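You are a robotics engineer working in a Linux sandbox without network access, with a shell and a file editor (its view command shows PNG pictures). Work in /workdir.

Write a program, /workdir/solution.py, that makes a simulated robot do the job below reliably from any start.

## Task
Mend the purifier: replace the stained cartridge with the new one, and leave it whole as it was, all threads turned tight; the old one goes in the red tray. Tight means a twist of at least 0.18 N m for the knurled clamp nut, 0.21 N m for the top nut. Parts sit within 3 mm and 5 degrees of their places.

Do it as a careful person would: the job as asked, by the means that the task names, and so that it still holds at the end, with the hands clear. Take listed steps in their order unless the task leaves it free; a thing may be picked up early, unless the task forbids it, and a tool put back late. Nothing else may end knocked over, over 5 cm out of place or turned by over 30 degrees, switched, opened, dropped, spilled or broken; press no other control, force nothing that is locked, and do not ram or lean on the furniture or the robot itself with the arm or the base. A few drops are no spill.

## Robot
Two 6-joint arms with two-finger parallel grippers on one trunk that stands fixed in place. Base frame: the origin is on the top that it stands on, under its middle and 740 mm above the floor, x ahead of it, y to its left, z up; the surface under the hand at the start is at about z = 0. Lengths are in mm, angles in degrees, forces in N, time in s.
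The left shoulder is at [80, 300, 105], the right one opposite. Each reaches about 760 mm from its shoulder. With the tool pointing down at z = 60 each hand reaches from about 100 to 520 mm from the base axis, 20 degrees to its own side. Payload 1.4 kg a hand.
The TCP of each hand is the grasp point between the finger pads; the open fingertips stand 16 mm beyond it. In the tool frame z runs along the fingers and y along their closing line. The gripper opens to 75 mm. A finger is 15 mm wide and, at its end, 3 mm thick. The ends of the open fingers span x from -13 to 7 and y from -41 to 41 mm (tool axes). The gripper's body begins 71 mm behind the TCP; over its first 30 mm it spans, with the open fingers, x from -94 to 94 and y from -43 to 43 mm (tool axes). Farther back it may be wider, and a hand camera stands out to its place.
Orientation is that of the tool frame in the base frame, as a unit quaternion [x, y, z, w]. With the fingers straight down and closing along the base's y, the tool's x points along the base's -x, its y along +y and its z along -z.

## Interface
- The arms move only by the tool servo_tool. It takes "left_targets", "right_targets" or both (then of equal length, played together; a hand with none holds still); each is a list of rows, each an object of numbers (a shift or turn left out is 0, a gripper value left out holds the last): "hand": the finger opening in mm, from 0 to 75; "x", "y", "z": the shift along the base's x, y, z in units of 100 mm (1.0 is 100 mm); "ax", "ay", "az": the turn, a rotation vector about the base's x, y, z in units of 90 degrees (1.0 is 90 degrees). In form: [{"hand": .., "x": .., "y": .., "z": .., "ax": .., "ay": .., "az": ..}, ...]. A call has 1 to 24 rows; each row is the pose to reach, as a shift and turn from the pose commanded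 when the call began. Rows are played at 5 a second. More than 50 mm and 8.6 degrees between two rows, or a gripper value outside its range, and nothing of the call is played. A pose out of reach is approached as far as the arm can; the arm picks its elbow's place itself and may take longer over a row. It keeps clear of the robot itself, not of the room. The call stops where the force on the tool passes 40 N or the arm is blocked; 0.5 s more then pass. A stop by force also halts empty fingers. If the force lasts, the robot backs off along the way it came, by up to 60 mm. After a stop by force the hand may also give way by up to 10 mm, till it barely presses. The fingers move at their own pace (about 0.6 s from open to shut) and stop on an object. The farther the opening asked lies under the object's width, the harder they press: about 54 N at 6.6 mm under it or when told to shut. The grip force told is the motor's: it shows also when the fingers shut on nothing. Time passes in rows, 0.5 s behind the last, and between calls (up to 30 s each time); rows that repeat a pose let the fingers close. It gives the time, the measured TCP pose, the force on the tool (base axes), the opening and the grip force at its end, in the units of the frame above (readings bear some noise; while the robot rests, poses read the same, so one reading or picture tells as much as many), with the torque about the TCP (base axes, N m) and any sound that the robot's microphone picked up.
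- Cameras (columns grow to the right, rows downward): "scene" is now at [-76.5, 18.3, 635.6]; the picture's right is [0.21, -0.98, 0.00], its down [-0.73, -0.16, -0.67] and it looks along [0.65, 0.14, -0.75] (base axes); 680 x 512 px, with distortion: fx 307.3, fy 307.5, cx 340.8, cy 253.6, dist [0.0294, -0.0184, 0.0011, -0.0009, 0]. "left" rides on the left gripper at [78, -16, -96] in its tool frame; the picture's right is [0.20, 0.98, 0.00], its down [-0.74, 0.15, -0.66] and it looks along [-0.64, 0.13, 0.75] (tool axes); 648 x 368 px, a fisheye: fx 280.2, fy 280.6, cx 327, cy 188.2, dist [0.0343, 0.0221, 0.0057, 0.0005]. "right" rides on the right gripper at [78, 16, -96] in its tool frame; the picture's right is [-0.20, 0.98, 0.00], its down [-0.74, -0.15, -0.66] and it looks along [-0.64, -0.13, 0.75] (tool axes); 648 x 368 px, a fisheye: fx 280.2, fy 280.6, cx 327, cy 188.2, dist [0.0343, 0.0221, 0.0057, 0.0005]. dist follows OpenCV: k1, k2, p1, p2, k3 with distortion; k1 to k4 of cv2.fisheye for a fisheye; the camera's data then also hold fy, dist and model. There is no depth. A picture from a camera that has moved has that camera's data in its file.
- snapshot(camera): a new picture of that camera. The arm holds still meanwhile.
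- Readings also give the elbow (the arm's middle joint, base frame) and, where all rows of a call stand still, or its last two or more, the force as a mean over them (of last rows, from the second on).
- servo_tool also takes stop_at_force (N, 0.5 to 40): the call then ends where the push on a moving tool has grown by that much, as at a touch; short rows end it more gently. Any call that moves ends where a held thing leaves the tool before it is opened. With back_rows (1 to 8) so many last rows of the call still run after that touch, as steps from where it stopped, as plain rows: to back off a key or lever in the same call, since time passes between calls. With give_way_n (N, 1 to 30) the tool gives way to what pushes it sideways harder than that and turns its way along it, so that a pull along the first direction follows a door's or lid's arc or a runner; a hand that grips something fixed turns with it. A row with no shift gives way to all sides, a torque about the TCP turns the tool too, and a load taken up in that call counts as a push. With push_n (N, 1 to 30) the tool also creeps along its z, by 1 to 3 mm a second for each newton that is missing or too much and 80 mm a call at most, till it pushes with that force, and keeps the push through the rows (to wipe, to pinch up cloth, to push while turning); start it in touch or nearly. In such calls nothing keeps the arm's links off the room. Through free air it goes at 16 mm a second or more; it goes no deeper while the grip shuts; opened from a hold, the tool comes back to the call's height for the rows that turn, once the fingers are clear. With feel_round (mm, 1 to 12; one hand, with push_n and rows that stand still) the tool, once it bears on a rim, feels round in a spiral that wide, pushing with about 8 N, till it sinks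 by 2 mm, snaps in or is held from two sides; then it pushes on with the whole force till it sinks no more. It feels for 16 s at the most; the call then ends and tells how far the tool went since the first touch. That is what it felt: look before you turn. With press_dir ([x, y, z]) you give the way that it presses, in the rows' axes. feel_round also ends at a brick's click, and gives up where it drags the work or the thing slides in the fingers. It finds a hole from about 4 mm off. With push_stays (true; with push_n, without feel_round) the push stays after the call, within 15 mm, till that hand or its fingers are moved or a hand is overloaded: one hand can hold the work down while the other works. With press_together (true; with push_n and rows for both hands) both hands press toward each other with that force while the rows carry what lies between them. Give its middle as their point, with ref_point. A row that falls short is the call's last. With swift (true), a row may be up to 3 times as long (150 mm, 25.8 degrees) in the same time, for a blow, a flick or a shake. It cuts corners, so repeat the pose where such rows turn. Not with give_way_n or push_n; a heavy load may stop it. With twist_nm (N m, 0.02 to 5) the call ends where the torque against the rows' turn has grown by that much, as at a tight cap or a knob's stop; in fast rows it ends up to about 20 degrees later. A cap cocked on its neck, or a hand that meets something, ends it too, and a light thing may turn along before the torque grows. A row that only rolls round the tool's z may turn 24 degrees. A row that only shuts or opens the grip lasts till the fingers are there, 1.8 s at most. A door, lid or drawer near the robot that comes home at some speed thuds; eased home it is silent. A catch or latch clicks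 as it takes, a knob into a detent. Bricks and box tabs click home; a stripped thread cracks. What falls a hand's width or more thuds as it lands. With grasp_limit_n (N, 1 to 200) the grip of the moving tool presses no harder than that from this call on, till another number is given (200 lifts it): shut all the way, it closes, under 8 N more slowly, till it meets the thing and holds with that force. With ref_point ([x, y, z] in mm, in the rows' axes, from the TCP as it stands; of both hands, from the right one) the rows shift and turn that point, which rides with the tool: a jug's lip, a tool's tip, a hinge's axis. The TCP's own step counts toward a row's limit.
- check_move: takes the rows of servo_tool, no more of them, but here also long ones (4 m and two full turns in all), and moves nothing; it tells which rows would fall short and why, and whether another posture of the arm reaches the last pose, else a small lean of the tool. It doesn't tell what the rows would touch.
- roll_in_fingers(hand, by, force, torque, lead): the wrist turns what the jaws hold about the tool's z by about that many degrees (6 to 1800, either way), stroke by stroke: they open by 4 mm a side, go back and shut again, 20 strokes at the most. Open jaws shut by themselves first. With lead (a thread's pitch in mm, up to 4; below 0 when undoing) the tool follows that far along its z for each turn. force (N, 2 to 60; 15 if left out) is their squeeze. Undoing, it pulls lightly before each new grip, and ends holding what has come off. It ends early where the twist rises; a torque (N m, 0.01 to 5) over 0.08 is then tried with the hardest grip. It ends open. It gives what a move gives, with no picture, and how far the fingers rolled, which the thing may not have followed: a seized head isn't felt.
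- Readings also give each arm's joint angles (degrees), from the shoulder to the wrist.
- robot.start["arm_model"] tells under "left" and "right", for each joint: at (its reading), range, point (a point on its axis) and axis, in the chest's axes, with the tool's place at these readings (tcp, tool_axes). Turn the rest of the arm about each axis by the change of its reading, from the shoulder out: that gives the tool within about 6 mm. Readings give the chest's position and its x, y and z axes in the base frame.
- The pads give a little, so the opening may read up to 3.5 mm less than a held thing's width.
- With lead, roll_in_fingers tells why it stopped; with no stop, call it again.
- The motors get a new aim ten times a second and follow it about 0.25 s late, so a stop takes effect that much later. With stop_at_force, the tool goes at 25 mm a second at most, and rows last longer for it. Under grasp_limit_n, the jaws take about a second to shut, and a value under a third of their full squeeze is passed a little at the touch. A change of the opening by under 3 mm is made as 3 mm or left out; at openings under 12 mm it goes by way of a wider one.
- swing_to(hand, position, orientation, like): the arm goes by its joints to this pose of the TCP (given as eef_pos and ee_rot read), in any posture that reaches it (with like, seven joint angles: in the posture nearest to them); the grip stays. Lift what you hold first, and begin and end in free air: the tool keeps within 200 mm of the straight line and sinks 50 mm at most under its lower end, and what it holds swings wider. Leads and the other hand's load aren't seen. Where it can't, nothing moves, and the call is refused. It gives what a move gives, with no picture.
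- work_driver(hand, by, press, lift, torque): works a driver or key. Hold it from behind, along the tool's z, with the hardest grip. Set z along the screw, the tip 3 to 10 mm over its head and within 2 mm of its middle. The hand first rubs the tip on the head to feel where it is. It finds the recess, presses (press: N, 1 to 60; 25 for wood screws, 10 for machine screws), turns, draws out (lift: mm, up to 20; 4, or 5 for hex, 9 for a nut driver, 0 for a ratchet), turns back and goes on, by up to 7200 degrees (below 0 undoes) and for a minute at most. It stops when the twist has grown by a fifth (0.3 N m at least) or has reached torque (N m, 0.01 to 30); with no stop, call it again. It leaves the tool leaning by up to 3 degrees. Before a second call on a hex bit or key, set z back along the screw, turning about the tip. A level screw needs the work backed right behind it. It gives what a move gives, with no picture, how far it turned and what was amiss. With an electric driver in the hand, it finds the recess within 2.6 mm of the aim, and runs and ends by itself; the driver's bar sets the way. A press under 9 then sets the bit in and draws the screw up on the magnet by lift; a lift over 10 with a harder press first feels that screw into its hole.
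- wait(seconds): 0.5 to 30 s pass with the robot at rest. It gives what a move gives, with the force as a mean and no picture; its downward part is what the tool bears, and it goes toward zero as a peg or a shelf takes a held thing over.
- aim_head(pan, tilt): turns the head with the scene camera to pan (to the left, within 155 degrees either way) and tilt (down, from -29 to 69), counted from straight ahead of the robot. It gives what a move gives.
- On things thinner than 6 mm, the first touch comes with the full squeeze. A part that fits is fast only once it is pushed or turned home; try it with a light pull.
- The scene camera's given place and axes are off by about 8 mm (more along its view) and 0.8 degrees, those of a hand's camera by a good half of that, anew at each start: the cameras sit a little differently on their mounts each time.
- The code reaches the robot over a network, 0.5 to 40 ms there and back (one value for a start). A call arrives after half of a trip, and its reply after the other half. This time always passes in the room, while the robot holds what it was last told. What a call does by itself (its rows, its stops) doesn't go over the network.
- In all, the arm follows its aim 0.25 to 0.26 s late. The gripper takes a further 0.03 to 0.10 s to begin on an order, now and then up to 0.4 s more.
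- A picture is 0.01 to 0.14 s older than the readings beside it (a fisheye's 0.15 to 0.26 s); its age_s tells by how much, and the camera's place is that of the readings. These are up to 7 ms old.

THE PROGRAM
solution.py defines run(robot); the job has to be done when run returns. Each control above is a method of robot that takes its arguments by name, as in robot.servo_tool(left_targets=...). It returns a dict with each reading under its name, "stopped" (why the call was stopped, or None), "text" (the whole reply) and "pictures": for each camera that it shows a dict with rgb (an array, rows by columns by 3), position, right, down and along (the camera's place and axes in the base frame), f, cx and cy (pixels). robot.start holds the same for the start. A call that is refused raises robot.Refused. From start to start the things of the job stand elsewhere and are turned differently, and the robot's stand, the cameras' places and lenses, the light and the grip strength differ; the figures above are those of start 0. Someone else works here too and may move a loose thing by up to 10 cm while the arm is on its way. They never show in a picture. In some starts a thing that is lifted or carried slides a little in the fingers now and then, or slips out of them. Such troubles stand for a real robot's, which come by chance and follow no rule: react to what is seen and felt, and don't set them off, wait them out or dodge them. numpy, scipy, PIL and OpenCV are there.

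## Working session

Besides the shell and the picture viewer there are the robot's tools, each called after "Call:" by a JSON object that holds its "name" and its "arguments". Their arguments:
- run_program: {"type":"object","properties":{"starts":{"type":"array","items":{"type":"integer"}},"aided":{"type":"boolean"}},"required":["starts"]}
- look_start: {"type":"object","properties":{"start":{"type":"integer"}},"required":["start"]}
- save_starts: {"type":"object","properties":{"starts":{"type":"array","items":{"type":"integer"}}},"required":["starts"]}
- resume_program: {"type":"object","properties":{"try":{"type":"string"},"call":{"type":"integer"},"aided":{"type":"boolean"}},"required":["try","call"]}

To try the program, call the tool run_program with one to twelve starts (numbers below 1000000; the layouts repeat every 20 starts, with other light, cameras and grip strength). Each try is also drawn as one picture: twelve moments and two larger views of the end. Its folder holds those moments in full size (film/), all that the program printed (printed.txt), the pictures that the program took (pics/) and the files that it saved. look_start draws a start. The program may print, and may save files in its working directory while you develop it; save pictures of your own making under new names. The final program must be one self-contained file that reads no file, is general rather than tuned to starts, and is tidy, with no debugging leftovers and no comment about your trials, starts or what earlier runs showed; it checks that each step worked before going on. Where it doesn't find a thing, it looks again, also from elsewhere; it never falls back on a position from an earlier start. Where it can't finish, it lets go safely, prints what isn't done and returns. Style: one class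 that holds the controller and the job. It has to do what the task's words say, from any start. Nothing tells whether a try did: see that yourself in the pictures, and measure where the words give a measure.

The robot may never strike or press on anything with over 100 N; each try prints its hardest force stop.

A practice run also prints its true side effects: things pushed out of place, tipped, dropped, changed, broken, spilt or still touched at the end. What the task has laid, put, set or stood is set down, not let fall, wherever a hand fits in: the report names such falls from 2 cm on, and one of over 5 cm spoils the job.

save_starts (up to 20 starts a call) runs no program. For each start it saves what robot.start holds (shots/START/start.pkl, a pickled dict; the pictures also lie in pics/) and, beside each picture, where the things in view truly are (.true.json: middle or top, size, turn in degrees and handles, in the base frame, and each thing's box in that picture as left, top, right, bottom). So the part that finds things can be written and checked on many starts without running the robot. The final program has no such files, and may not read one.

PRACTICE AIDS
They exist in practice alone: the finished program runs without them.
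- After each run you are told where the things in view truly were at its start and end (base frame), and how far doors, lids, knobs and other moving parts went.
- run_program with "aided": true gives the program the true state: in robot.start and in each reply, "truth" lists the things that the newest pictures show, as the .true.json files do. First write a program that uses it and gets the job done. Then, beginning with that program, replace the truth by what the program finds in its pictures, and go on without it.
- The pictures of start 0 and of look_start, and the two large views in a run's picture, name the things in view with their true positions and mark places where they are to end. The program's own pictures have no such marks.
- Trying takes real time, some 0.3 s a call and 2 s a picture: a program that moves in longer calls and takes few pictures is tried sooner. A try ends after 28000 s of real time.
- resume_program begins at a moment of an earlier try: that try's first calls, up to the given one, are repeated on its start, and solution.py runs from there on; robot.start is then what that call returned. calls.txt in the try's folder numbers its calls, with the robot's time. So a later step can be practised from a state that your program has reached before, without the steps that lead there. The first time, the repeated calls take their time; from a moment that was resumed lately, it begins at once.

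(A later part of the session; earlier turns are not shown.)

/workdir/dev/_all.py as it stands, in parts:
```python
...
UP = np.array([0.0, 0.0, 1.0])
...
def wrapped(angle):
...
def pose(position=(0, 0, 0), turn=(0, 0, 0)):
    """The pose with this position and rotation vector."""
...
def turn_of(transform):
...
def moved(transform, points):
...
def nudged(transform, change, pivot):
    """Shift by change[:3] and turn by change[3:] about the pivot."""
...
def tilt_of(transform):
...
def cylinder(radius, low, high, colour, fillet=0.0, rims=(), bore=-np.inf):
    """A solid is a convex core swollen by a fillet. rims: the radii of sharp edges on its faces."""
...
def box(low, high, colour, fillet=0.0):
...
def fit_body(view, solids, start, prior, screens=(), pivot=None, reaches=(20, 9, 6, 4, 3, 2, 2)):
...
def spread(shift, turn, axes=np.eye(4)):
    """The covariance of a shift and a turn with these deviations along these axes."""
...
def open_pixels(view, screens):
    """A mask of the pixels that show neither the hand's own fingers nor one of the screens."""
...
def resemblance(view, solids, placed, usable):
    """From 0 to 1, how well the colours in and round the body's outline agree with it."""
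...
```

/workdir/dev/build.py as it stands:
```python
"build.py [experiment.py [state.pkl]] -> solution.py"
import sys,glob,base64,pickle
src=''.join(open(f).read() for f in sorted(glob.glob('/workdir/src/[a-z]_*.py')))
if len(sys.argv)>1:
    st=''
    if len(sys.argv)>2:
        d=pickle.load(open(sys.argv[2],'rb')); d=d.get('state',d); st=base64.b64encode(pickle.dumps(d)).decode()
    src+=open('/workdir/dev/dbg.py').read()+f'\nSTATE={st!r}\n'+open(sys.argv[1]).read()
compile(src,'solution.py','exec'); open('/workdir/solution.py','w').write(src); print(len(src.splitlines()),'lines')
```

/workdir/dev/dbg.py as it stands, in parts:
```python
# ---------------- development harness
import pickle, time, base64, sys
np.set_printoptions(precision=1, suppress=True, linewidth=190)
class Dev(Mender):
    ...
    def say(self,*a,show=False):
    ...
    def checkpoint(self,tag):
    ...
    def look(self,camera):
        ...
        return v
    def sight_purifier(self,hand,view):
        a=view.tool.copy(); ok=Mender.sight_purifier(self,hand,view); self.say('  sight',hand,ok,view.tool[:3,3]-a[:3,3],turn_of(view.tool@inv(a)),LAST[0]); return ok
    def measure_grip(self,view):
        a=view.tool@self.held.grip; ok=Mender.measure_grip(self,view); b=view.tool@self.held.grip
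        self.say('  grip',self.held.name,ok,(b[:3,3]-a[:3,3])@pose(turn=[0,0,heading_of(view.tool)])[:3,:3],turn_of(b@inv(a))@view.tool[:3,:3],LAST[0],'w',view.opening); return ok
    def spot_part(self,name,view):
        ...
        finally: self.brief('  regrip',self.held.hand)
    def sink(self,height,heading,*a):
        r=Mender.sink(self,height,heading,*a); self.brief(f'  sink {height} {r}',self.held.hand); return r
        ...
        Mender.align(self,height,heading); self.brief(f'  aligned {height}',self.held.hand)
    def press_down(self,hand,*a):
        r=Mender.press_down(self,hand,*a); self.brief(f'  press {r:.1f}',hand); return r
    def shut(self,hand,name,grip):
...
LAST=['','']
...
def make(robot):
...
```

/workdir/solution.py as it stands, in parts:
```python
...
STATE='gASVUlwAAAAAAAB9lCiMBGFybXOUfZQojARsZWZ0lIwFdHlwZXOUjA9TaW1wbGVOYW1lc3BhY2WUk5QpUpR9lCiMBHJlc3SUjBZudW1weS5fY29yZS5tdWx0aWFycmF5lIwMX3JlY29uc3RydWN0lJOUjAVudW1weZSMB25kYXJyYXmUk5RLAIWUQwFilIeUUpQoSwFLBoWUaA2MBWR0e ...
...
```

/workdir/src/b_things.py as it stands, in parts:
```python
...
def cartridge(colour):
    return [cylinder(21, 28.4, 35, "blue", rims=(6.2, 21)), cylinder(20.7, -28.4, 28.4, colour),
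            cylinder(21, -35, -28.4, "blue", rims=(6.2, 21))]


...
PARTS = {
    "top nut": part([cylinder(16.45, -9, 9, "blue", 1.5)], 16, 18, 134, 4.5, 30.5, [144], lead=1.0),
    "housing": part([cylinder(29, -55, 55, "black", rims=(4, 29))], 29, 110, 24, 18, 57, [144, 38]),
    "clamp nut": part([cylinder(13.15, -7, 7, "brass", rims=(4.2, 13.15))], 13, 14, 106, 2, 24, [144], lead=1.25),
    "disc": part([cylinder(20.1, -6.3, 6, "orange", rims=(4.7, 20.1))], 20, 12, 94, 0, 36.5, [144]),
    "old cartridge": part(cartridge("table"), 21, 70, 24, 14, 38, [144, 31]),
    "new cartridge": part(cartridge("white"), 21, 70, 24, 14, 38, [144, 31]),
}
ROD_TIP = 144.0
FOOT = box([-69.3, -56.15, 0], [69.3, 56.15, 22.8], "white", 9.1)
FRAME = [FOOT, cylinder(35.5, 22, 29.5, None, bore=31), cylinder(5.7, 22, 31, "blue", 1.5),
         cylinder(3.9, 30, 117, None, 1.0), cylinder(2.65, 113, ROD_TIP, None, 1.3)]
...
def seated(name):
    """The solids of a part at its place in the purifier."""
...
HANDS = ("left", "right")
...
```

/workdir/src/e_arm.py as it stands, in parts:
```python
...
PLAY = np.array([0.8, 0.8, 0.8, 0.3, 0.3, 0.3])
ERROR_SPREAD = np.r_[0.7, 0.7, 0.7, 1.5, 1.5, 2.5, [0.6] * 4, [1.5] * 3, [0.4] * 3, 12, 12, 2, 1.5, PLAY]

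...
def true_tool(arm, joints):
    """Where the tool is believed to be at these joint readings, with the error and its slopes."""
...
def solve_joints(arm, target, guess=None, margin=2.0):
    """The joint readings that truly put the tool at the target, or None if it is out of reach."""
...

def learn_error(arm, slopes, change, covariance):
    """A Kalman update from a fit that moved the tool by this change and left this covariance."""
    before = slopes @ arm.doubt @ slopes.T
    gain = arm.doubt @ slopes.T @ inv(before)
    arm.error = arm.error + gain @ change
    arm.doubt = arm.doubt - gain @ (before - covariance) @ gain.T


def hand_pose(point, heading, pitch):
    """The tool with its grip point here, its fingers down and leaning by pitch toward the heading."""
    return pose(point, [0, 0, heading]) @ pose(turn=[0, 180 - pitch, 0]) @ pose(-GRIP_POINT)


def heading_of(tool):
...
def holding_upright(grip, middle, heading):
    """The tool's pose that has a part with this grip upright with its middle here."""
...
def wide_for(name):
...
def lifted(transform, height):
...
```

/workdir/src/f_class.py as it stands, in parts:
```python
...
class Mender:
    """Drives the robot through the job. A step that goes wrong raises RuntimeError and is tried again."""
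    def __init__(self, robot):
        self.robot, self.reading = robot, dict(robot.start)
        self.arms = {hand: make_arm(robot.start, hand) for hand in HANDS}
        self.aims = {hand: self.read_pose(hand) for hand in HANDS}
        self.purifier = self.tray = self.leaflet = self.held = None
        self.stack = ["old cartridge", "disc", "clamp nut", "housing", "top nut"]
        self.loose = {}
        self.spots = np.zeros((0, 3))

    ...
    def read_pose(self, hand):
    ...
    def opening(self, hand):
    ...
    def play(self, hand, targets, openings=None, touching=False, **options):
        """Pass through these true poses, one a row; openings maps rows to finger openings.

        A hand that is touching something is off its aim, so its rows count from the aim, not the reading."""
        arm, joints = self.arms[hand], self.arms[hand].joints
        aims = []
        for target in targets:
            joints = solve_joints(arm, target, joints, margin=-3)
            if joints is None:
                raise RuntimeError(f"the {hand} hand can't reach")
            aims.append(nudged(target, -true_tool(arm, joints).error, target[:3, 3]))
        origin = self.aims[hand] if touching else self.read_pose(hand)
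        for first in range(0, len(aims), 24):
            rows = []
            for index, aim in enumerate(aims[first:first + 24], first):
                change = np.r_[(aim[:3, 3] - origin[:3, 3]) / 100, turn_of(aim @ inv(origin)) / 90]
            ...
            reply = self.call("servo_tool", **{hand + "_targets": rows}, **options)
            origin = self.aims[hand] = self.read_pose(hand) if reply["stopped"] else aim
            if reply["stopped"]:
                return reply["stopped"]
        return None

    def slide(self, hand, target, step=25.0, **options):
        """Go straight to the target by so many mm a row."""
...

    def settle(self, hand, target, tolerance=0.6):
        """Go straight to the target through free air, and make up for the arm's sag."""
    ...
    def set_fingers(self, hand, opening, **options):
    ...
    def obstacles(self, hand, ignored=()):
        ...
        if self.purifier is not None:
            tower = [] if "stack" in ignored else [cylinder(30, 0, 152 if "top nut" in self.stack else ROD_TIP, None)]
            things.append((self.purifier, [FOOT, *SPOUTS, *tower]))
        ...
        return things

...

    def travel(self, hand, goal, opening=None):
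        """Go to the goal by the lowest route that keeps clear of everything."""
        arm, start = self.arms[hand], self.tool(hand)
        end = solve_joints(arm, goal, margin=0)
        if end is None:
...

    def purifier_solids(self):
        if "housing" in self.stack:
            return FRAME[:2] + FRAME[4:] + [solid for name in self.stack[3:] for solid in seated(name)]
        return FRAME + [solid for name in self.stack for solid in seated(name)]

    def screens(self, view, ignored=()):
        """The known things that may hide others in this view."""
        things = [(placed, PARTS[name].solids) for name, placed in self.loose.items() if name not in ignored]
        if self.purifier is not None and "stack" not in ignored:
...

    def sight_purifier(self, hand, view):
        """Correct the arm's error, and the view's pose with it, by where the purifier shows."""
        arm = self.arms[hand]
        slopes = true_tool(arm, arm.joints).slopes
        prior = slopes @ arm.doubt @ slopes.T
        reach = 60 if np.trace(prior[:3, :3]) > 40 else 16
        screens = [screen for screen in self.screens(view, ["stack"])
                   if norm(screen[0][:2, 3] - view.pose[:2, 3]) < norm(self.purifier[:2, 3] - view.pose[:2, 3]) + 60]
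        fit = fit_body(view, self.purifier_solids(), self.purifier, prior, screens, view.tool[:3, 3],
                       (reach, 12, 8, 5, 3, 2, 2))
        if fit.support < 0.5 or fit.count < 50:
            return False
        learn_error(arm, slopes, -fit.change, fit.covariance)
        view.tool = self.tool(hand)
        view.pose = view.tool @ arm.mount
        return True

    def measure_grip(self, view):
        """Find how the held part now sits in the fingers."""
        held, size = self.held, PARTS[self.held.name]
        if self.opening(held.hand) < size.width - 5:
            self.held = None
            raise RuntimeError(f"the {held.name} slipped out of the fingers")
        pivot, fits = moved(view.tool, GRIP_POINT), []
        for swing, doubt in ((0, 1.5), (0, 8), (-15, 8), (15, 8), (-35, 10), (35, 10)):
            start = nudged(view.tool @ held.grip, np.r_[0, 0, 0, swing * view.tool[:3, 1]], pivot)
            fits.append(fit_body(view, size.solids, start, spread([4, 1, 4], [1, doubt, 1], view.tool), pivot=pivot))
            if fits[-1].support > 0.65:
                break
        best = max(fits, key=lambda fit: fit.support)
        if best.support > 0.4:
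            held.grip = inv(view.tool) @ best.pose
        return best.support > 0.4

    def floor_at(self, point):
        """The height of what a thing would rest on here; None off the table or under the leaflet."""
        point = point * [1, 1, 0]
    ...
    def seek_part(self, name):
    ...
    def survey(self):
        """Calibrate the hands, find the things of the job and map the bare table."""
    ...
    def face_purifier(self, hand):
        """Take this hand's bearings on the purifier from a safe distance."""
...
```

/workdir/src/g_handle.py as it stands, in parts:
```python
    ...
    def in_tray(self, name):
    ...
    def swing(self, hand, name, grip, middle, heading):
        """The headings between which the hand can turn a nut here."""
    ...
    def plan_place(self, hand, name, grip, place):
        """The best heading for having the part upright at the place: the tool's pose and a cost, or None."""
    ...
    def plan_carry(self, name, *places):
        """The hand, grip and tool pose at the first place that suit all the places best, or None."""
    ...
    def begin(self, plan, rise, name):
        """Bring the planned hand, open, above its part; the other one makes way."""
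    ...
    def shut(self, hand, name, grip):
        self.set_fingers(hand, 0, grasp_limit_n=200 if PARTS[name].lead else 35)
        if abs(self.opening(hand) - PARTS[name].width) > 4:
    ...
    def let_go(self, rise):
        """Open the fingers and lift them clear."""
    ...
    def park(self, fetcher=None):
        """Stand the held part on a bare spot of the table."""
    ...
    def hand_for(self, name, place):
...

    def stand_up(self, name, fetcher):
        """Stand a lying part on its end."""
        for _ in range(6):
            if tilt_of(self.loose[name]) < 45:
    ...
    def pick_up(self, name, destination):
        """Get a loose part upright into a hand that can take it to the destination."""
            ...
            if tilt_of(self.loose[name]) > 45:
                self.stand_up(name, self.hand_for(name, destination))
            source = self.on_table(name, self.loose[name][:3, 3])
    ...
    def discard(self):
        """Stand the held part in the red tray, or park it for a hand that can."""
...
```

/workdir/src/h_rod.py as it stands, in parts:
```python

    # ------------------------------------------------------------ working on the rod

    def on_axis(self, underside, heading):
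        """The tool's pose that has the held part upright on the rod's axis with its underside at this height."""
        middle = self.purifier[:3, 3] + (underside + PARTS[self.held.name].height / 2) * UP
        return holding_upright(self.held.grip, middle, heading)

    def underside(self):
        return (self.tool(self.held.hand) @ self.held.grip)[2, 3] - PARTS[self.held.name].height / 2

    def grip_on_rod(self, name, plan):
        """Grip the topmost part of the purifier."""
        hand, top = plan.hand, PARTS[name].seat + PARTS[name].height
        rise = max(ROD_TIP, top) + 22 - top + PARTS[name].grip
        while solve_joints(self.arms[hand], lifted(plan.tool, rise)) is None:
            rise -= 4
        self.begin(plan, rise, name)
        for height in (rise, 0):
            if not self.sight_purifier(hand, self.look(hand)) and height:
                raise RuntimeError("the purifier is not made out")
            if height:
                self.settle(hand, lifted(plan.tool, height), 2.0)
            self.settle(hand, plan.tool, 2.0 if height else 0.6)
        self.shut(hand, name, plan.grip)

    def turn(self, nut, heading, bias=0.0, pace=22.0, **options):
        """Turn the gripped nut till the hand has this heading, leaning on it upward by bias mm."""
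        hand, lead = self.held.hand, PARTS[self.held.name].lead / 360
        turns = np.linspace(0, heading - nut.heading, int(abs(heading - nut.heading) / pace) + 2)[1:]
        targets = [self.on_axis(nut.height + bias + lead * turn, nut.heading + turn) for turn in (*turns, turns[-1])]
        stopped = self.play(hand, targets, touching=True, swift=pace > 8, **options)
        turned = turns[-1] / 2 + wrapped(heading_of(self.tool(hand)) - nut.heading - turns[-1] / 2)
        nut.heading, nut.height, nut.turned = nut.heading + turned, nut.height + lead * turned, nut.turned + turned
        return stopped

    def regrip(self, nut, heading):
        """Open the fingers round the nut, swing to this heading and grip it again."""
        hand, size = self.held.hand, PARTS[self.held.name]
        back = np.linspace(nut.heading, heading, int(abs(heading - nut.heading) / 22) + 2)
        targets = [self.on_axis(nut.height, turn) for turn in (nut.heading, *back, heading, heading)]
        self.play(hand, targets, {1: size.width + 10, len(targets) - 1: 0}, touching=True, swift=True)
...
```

View /workdir/pics/a.png

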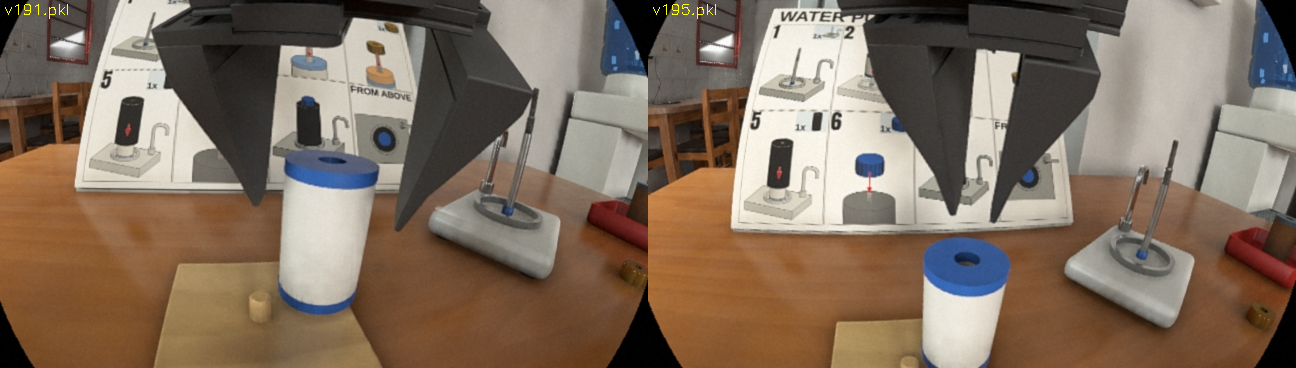

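```bash
cd /workdir
cd src; python - <<'E'
p='e_arm.py'; s=open(p).read()
old=s[s.index("def learn_error("):s.index("def hand_pose(")]
new='''def share_of(fit, prior, slopes, doubt):
    """A Kalman update: the part of a fit's change that falls to one of its causes, and the doubt left of it."""
    gain = doubt @ slopes.T @ inv(prior)
    return gain @ fit.change, doubt - gain @ (prior - fit.covariance) @ gain.T


'''
s=s.replace(old,new); open(p,'w').write(s)

p='f_class.py'; s=open(p).read()
old=s[s.index("    def sight_purifier("):s.index("    def measure_grip(")]
new='''    def sight_purifier(self, hand, view):
        """Correct the arm's error, the view's pose and the purifier's drift by where the purifier shows."""
        arm, foot = self.arms[hand], self.purifier[:3, 3]
        arm.doubt[-6:-3, -6:-3] += BACKLASH ** 2 * np.eye(3)
        slopes, drifts = true_tool(arm, arm.joints).slopes, np.eye(6)[:, [0, 1, 5]]
        drifts[:3, 2] = np.radians(np.cross(UP, view.tool[:3, 3] - foot))
        prior = slopes @ arm.doubt @ slopes.T + drifts @ self.drift @ drifts.T
        reach = 60 if np.trace(prior[:3, :3]) > 40 else 16
        screens = [screen for screen in self.screens(view, ["stack"])
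                   if norm(screen[0][:2, 3] - view.pose[:2, 3]) < norm(foot[:2] - view.pose[:2, 3]) + 60]
        fit = fit_body(view, self.purifier_solids(), self.purifier, prior, screens, view.tool[:3, 3],
                       (reach, 12, 8, 5, 3, 2, 2))
        if fit.support < 0.5 or fit.count < 50:
            return False
        correction, arm.doubt = share_of(fit, prior, -slopes, arm.doubt)
        (x, y, yaw), self.drift = share_of(fit, prior, drifts, self.drift)
        arm.error += correction
        self.purifier = nudged(self.purifier, np.array([x, y, 0, 0, 0, yaw]), foot)
        view.tool = self.tool(hand)
        view.pose = view.tool @ arm.mount
        return True

    def spot_on_rod(self, name, view):
        """Whether the view shows the part on top of the others on the rod; notes how far above its seat."""
        size, usable = PARTS[name], open_pixels(view, self.screens(view, ["stack", name]))
        seat, found = self.purifier @ pose((size.seat + size.height / 2) * UP), []
        for height in sorted({0, 6 * size.lead, *(gate - size.seat for gate in size.gates[1:])}):
            fit = fit_body(view, size.solids, lifted(seat, height), spread([1, 1, 3], 1), [(self.purifier, FRAME)],
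                           reaches=(9, 6, 4, 3, 2, 2))
            found.append((fit.support * resemblance(view, size.solids, fit.pose, usable), fit.pose[2, 3] - seat[2, 3]))
        score, height = max(found)
        if score > 0.3:
            self.above_seat = height
        return score > 0.3

'''
s=s.replace(old,new)
old=s[s.index("    def purifier_solids("):s.index("    def screens(")]
new='''    def purifier_solids(self):
        """The solids of the purifier as it stands; a topmost part that is off its seat is left out."""
        names = self.stack[:-1] if self.above_seat else self.stack
        if "housing" in self.stack:
            return FRAME[:2] + FRAME[4:] + [solid for name in names[3:] for solid in seated(name)]
        return FRAME + [solid for name in names for solid in seated(name)]

'''
s=s.replace(old,new)
s=s.replace('''        self.purifier = self.tray = self.leaflet = self.held = None
        self.stack = ["old cartridge", "disc", "clamp nut", "housing", "top nut"]
        self.loose = {}
''','''        self.purifier = self.tray = self.leaflet = self.held = self.dropped = None
        self.drift = np.zeros((3, 3))
        self.stack, self.above_seat = ["old cartridge", *ORDER[1:]], 0.0
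        self.loose, self.fitted = {}, []
''')
s=s.replace('''        if self.opening(held.hand) < size.width - 5:
            self.held = None
            raise RuntimeError(f"the {held.name} slipped out of the fingers")
''','')
s=s.replace('''            origin = self.aims[hand] = self.read_pose(hand) if reply["stopped"] else aim
''','''            origin = self.aims[hand] = self.read_pose(hand) if reply["stopped"] else aim
            self.check_hold(hand, reply["stopped"] or "")
''')
s=s.replace('''    def slide(self, hand, target,''','''    def check_hold(self, hand, stop):
        held = self.held
        if held and held.hand == hand and ("left the tool" in stop or self.opening(hand) < PARTS[held.name].width - 5):
            self.held, self.dropped = None, Record(name=held.name, hand=hand, pose=self.tool(hand) @ held.grip)
            raise RuntimeError(f"the {held.name} slipped out of the fingers")

    def slide(self, hand, target,''')
s=s.replace('''        """Go to the goal by the lowest route that keeps clear of everything."""
        arm, start''','''        """Go to the goal by the lowest route that keeps clear of everything."""
        self.leave_rod(hand)
        arm, start''')
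s=s.replace('''    def travel(self, hand, goal''','''    def leave_rod(self, hand):
        """If the fingers or their load are round the rod, lift them straight off it."""
        tool, load = self.tool(hand), self.held and self.held.hand == hand
        lowest = self.underside() if load else tool[2, 3] - 18
        rise = self.purifier_top() + 10 - lowest
        if self.purifier is not None and norm(tool[:2, 3] - self.purifier[:2, 3]) < 35 and rise > 6:
            if self.slide(hand, lifted(tool, rise), 12):
                raise RuntimeError(f"the {hand} hand is caught on the rod")

    def purifier_top(self):
        return 152 + self.above_seat if "top nut" in self.stack else ROD_TIP

    def travel(self, hand, goal''')
s=s.replace('cylinder(30, 0, 152 if "top nut" in self.stack else ROD_TIP, None)','cylinder(30, 0, self.purifier_top(), None)')
open(p,'w').write(s)

p='e_arm.py'; s=open(p).read()
s=s.replace("ERROR_SPREAD = ","BACKLASH = 0.4\nERROR_SPREAD = ",1); open(p,'w').write(s)

p='b_things.py'; s=open(p).read()
s=s.replace('94, 0, 36.5, [144])','94, 0, 36.5, [144, 102])').replace('[144, 31]','[144, 31.8]')
s=s.replace("cylinder(21, 28.4, 35, \"blue\", rims=(6.2, 21)), cylinder(20.7, -28.4, 28.4, colour)","cylinder(21.15, 28.4, 35, \"blue\", rims=(6.2, 21.15)), cylinder(20.9, -28.4, 28.4, colour)").replace('cylinder(21, -35, -28.4, "blue", rims=(6.2, 21))','cylinder(21.15, -35, -28.4, "blue", rims=(6.2, 21.15))')
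s=s.replace("ROD_TIP = 144.0",'ORDER = ["new cartridge", "disc", "clamp nut", "housing", "top nut"]\nROD_TIP = 144.0')
open(p,'w').write(s)

p='g_handle.py'; s=open(p).read()
s=s.replace('''self.set_fingers(hand, 0, grasp_limit_n=200 if PARTS[name].lead else 35)''','''self.set_fingers(hand, 0)''')
s=s.replace('''    def stand_up(self, name, fetcher):
        """Stand a lying part on its end."""
        for _ in range(6):''','''    def stand_up(self, name, destination):
        """Stand a lying part on its end."""
        fetcher = self.hand_for(name, destination)
        for _ in range(6):''').replace("self.stand_up(name, self.hand_for(name, destination))","self.stand_up(name, destination)")
open(p,'w').write(s)

open('h_rod.py','w').write('''
    # ------------------------------------------------------------ working on the rod

    def on_axis(self, underside, heading):
        """The tool's pose that has the held part upright on the rod's axis with its underside at this height."""
        middle = self.purifier[:3, 3] + (underside + PARTS[self.held.name].height / 2) * UP
        return holding_upright(self.held.grip, middle, heading)

    def underside(self):
        return (self.tool(self.held.hand) @ self.held.grip)[2, 3] - PARTS[self.held.name].height / 2

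    def grip_on_rod(self, name, *destinations):
        """Grip the topmost part of the purifier, if possible with a hand that reaches the destinations."""
        size, place = PARTS[name], self.on_rod(name)
        plan = self.plan_carry(name, place, *destinations) or self.plan_carry(name, place)
        if plan is None:
            raise RuntimeError(f"no hand can get at the {name}")
        hand, heading = plan.hand, heading_of(plan.tool)
        rise = self.purifier_top() + 22 - (size.seat + size.height - size.grip)
        while solve_joints(self.arms[hand], lifted(plan.tool, rise)) is None:
            rise -= 4
        self.begin(plan, rise, name)
        view = self.look(hand)
        if not self.sight_purifier(hand, view):
            self.drift += 25 * DRIFT
            self.face_purifier(hand)
            raise RuntimeError("the purifier was not made out")
        if self.above_seat:
            self.spot_on_rod(name, view)

        def target():
            return holding_upright(plan.grip, self.on_rod(name).middle + self.above_seat * UP, heading)

        self.settle(hand, lifted(target(), rise - self.above_seat), 2.0)
        self.settle(hand, target(), 2.0)
        self.sight_purifier(hand, self.look(hand))
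        self.settle(hand, target(), 0.6)
        self.shut(hand, name, plan.grip)
        return heading

    def turn(self, nut, heading, bias, pace=22.0, **options):
        """Turn the gripped nut till the hand has this heading, leaning on it upward by bias mm."""
        hand, size = self.held.hand, PARTS[self.held.name]
        lead = size.lead / 360
        turns = np.linspace(0, heading - nut.heading, int(abs(heading - nut.heading) / pace) + 2)[1:]
        targets = [self.on_axis(nut.height + bias + lead * turn, nut.heading + turn) for turn in (*turns, turns[-1])]
        stopped = self.play(hand, targets, touching=True, swift=pace > 8, **options)
        turned = turns[-1] / 2 + wrapped(heading_of(self.tool(hand)) - nut.heading - turns[-1] / 2)
        nut.heading, nut.height, nut.turned = nut.heading + turned, nut.height + lead * turned, nut.turned + turned
        self.above_seat, self.drift = nut.height - size.seat, self.drift + DRIFT / 4
        return stopped

    def regrip(self, nut, heading):
        """Open the fingers round the nut, swing to this heading and grip it again."""
        hand, size = self.held.hand, PARTS[self.held.name]
        back = np.linspace(nut.heading, heading, int(abs(heading - nut.heading) / 22) + 2)
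        targets = [self.on_axis(nut.height, turn) for turn in (nut.heading, *back, heading, heading)]
        if self.play(hand, targets, {1: size.width + 10, len(targets) - 1: 0}, touching=True, swift=True):
            raise RuntimeError(f"the {hand} hand was stopped")
        nut.heading = heading

    def start_turning(self, heading):
        """The state of the gripped nut, with the headings between which the hand can turn it."""
        held = self.held
        first, last = self.swing(held.hand, held.name, held.grip, self.on_rod(held.name).middle, heading)
        return Record(heading=heading, height=self.underside(), turned=0.0, first=first, last=last)

    def unscrew(self, heading):
        """Turn the gripped nut back, at the last with a light pull, till it comes away."""
        nut, size = self.start_turning(heading), PARTS[self.held.name]
        for stroke in range(45):
            if stroke:
                self.regrip(nut, nut.first)
            self.turn(nut, nut.last, 8 if self.above_seat > 4 * size.lead else 1)
            if self.underside() > nut.height + 4.5:
                back = np.linspace(nut.heading, heading, int(abs(heading - nut.heading) / 7) + 2)
                self.play(self.held.hand, [self.on_axis(nut.height + 9, turn) for turn in back], touching=True)
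                return
        raise RuntimeError(f"the {self.held.name} doesn't come off")

    def pull_off(self, name, *destinations):
        """Get the topmost part off the rod and into a hand."""
        heading = self.grip_on_rod(name, *destinations)
        hand = self.held.hand
        if PARTS[name].lead:
            self.unscrew(heading)
        self.stack.remove(name)
        self.above_seat, self.drift = 0.0, self.drift + DRIFT
        if self.slide(hand, self.on_axis(ROD_TIP + 14, heading), 12, touching=True):
            raise RuntimeError(f"the {name} sticks")
        self.measure_grip(self.look(hand))

    def take_aim(self):
        """Look where the held part and the purifier are."""
        view = self.look(self.held.hand)
        self.measure_grip(view)
        self.sight_purifier(self.held.hand, view)

    def hover(self, target):
        """Come down gently on the target, and let later aims make up for half of the miss."""
        hand = self.held.hand
        self.play(hand, [lifted(target, height) for height in (4.5, 4.5, 2, 0)], touching=True)
        aim, read = self.aims[hand], self.read_pose(hand)
        miss = np.r_[read[:3, 3] - aim[:3, 3], turn_of(read @ inv(aim))]
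        self.aims[hand] = nudged(aim, np.clip(miss, -2, 2) / 2, aim[:3, 3])

    def pass_gate(self, gate, heading):
        """Dab the held part down, on a widening spiral, till it goes past an edge at this height."""
        hand = self.held.hand
        self.slide(hand, self.on_axis(gate + 7, heading), 10, touching=True)
        for dab in range(32):
            if dab % 4 == 0:
                self.take_aim()
                self.hover(self.on_axis(gate + 3, heading))
            offset = moved(pose(turn=[0, 0, 137.5 * dab]), [0.42 * np.sqrt(dab), 0, 0])
            target = pose(offset) @ self.on_axis(gate, heading)
            self.hover(lifted(target, 2))
            self.play(hand, [lifted(target, -depth) for depth in (0.5, 2.5, 4.5)], touching=True)
            if self.underside() < gate - 2:
                return
        raise RuntimeError(f"the {self.held.name} doesn't go down the rod")

    def screw_on(self, heading):
        """Run the held nut down its thread and tighten it."""
        nut, size = self.start_turning(heading), PARTS[self.held.name]
        for stroke in range(45):
            if stroke:
                self.regrip(nut, nut.last)
            near = nut.turned < -4.6 * 360
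            if self.turn(nut, nut.first, -3, 5 if near else 22, twist_nm=0.3):
                return
        raise RuntimeError(f"the {self.held.name} doesn't get tight")

    def bring_over_rod(self, name):
        """Fetch a loose part and hold it above the rod; the hand's heading."""
        place = self.on_rod(name)
        self.pick_up(name, place)
        plan = self.plan_place(self.held.hand, name, self.held.grip, place)
        if plan is None:
            raise RuntimeError(f"the {name} sits badly in the fingers")
        self.travel(plan.hand, lifted(plan.tool, place.rise))
        self.take_aim()
        self.settle(plan.hand, self.on_axis(ROD_TIP + 12, heading_of(plan.tool)), 1.5)
        return heading_of(plan.tool)

    def put_on(self, name):
        """Bring a part down the rod to its seat, a nut screwed tight, and see that it is there."""
        size, on_rod = PARTS[name], name in self.stack
        heading = self.grip_on_rod(name) if on_rod else self.bring_over_rod(name)
        hand, rest = self.held.hand, size.seat + 6 * size.lead
        for gate in size.gates:
            if self.underside() > gate - 2:
                self.pass_gate(gate, heading)
        if self.underside() > rest + 8:
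            self.slide(hand, self.on_axis(rest + 4, heading), 6, touching=True)
        if not on_rod and abs(self.press_down(hand, self.on_axis(rest, heading), 8)) > 3:
            raise RuntimeError(f"the {name} doesn't reach its seat")
        self.stack += [] if on_rod else [name]
        self.above_seat, self.drift = self.underside() - size.seat, self.drift + DRIFT
        if size.lead:
            self.screw_on(heading)
        self.let_go(self.purifier_top() + 22 - (size.seat + size.height - size.grip))
        view = self.look(hand)
        self.sight_purifier(hand, view)
        if not self.spot_on_rod(name, view) or abs(self.above_seat) > 2:
            raise RuntimeError(f"the {name} is not on its seat")
        self.above_seat = 0.0
        self.fitted.append(name)
''')
open('i_job.py','w').write('''
    # ------------------------------------------------------------ the job

    def find_dropped(self):
        """Look where a part that left the fingers has got to."""
        name, hand, left_at = self.dropped.name, self.dropped.hand, self.dropped.pose
        self.set_fingers(hand, wide_for(name))
        if name in self.stack:
            self.stack.remove(name)
            self.above_seat = 0.0
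        if norm(left_at[:2, 3] - self.purifier[:2, 3]) < 40:
            self.leave_rod(hand)
            view = self.look(hand)
            self.sight_purifier(hand, view)
            if self.spot_on_rod(name, view):
                self.stack.append(name)
        if name not in self.stack and not self.spot_part(name, self.look(hand)):
            self.seek_part(name)
        self.dropped = None

    def lies_in_tray(self, name):
        return name in self.loose and np.all(np.abs(inv(self.tray) @ self.loose[name])[:2, 3] < [48, 38])

    def step(self):
        """Do what the state of the job asks for next; False when nothing is left."""
        old, new = "old cartridge", "new cartridge"
        if self.dropped:
            self.find_dropped()
        elif self.held and self.held.name in self.stack:
            self.let_go(0)
        elif self.held and self.held.name == old:
            self.discard()
        elif self.held:
            self.park()
        elif old in self.stack and tilt_of(self.loose[new]) > 45:
            self.stand_up(new, self.on_rod(new))
        elif self.stack[-1:] == [old]:
            self.pull_off(old, self.in_tray(old))
        elif old in self.stack:
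            self.pull_off(self.stack[-1])
        elif not self.lies_in_tray(old):
            self.pick_up(old, self.in_tray(old))
        elif self.fitted != ORDER:
            self.put_on(ORDER[len(self.fitted)])
        else:
            return False
        return True

    def mend(self):
        self.survey()
        setbacks = 0
        while setbacks < 12:
            try:
                if not self.step():
                    break
            except (RuntimeError, self.robot.Refused) as trouble:
                print(f"Setback: {trouble}.")
                setbacks += 1
        for hand in HANDS:
            self.rest(hand)
''')
p='b_things.py'; s=open(p).read()
s=s.replace("FOOT = box(","# The foot stands loose: the variance of x, y and yaw that a piece of work on it adds.\nDRIFT = np.diag([0.7, 0.7, 0.5]) ** 2\nFOOT = box(",1)
open(p,'w').write(s)
E
cd ../dev; python - <<'E'
s=open('dbg.py').read()
a=s.index("    def sink(self"); b=s.index("    def press_down(self")
s=s[:a]+'''    def hover(self,target):
        Mender.hover(self,target); self.hov=self.bottom()
    def bottom(self):
        T=self.tool(self.held.hand); return (moved(T@self.held.grip,[0,0,-PARTS[self.held.name].height/2])-self.purifier[:3,3])@pose(turn=[0,0,heading_of(T)])[:3,:3]
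    def underside(self):
        if sys._getframe(1).f_code.co_name=='pass_gate': self.say('    dab',self.held.name,self.hov,self.bottom(),self.reading[self.held.hand+'_ft_force'])
        return Mender.underside(self)
    def pass_gate(self,gate,heading):
        n=self.n; Mender.pass_gate(self,gate,heading); self.say('  GATE',self.held.name,gate,'calls',self.n-n,self.bottom())
    def spot_on_rod(self,name,view):
        ok=Mender.spot_on_rod(self,name,view); self.say('  on rod',name,ok,self.above_seat,LAST[0]); return ok
    def step(self):
        self.checkpoint(f'stack {self.stack[-1:]} held {self.held and self.held.name} fitted {len(self.fitted)} wall {time.time()-T0:.0f}')
        try: return Mender.step(self)
        except Exception as e:
            self.say('SETBACK',repr(e),[f'{f.name}:{f.lineno}' for f in traceback.extract_tb(e.__traceback__)][1:],show=True); raise
'''+s[b:]
s=s.replace("import pickle, time, base64, sys","import pickle, time, base64, sys, traceback\nT0=time.time()")
s=s.replace("""a=view.tool.copy(); ok=Mender.sight_purifier(self,hand,view); self.say('  sight',hand,ok,view.tool[:3,3]-a[:3,3],turn_of(view.tool@inv(a)),LAST[0]); return ok""",
"""a=view.tool.copy(); p=self.purifier; ok=Mender.sight_purifier(self,hand,view); self.say('  sight',hand,ok,view.tool[:3,3]-a[:3,3],turn_of(view.tool@inv(a)),LAST[0],'drift',(self.purifier-p)[:2,3],round(turn_of(self.purifier@inv(p))[2],1)); return ok""")
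open('dbg.py','w').write(s)
E
cat > r2.py <<'E'
def run(robot):
    m=make(robot)
    if STATE: m.survey=lambda:None; m.state=lambda:{k:v for k,v in m.__dict__.items() if k not in('robot','log','reading','survey','state')}
    try: m.mend()
    except Exception: m.say(traceback.format_exc()[-700:],show=True)
    m.say('END fitted',m.fitted,f'wall {time.time()-T0:.0f}',show=True)
E
python build.py r2.py ../runs/012_start0/state239.pkl
```

```text
1593 lines
```

```bash
cd /workdir/dev; python build.py r2.py
```

```text
1593 lines
```

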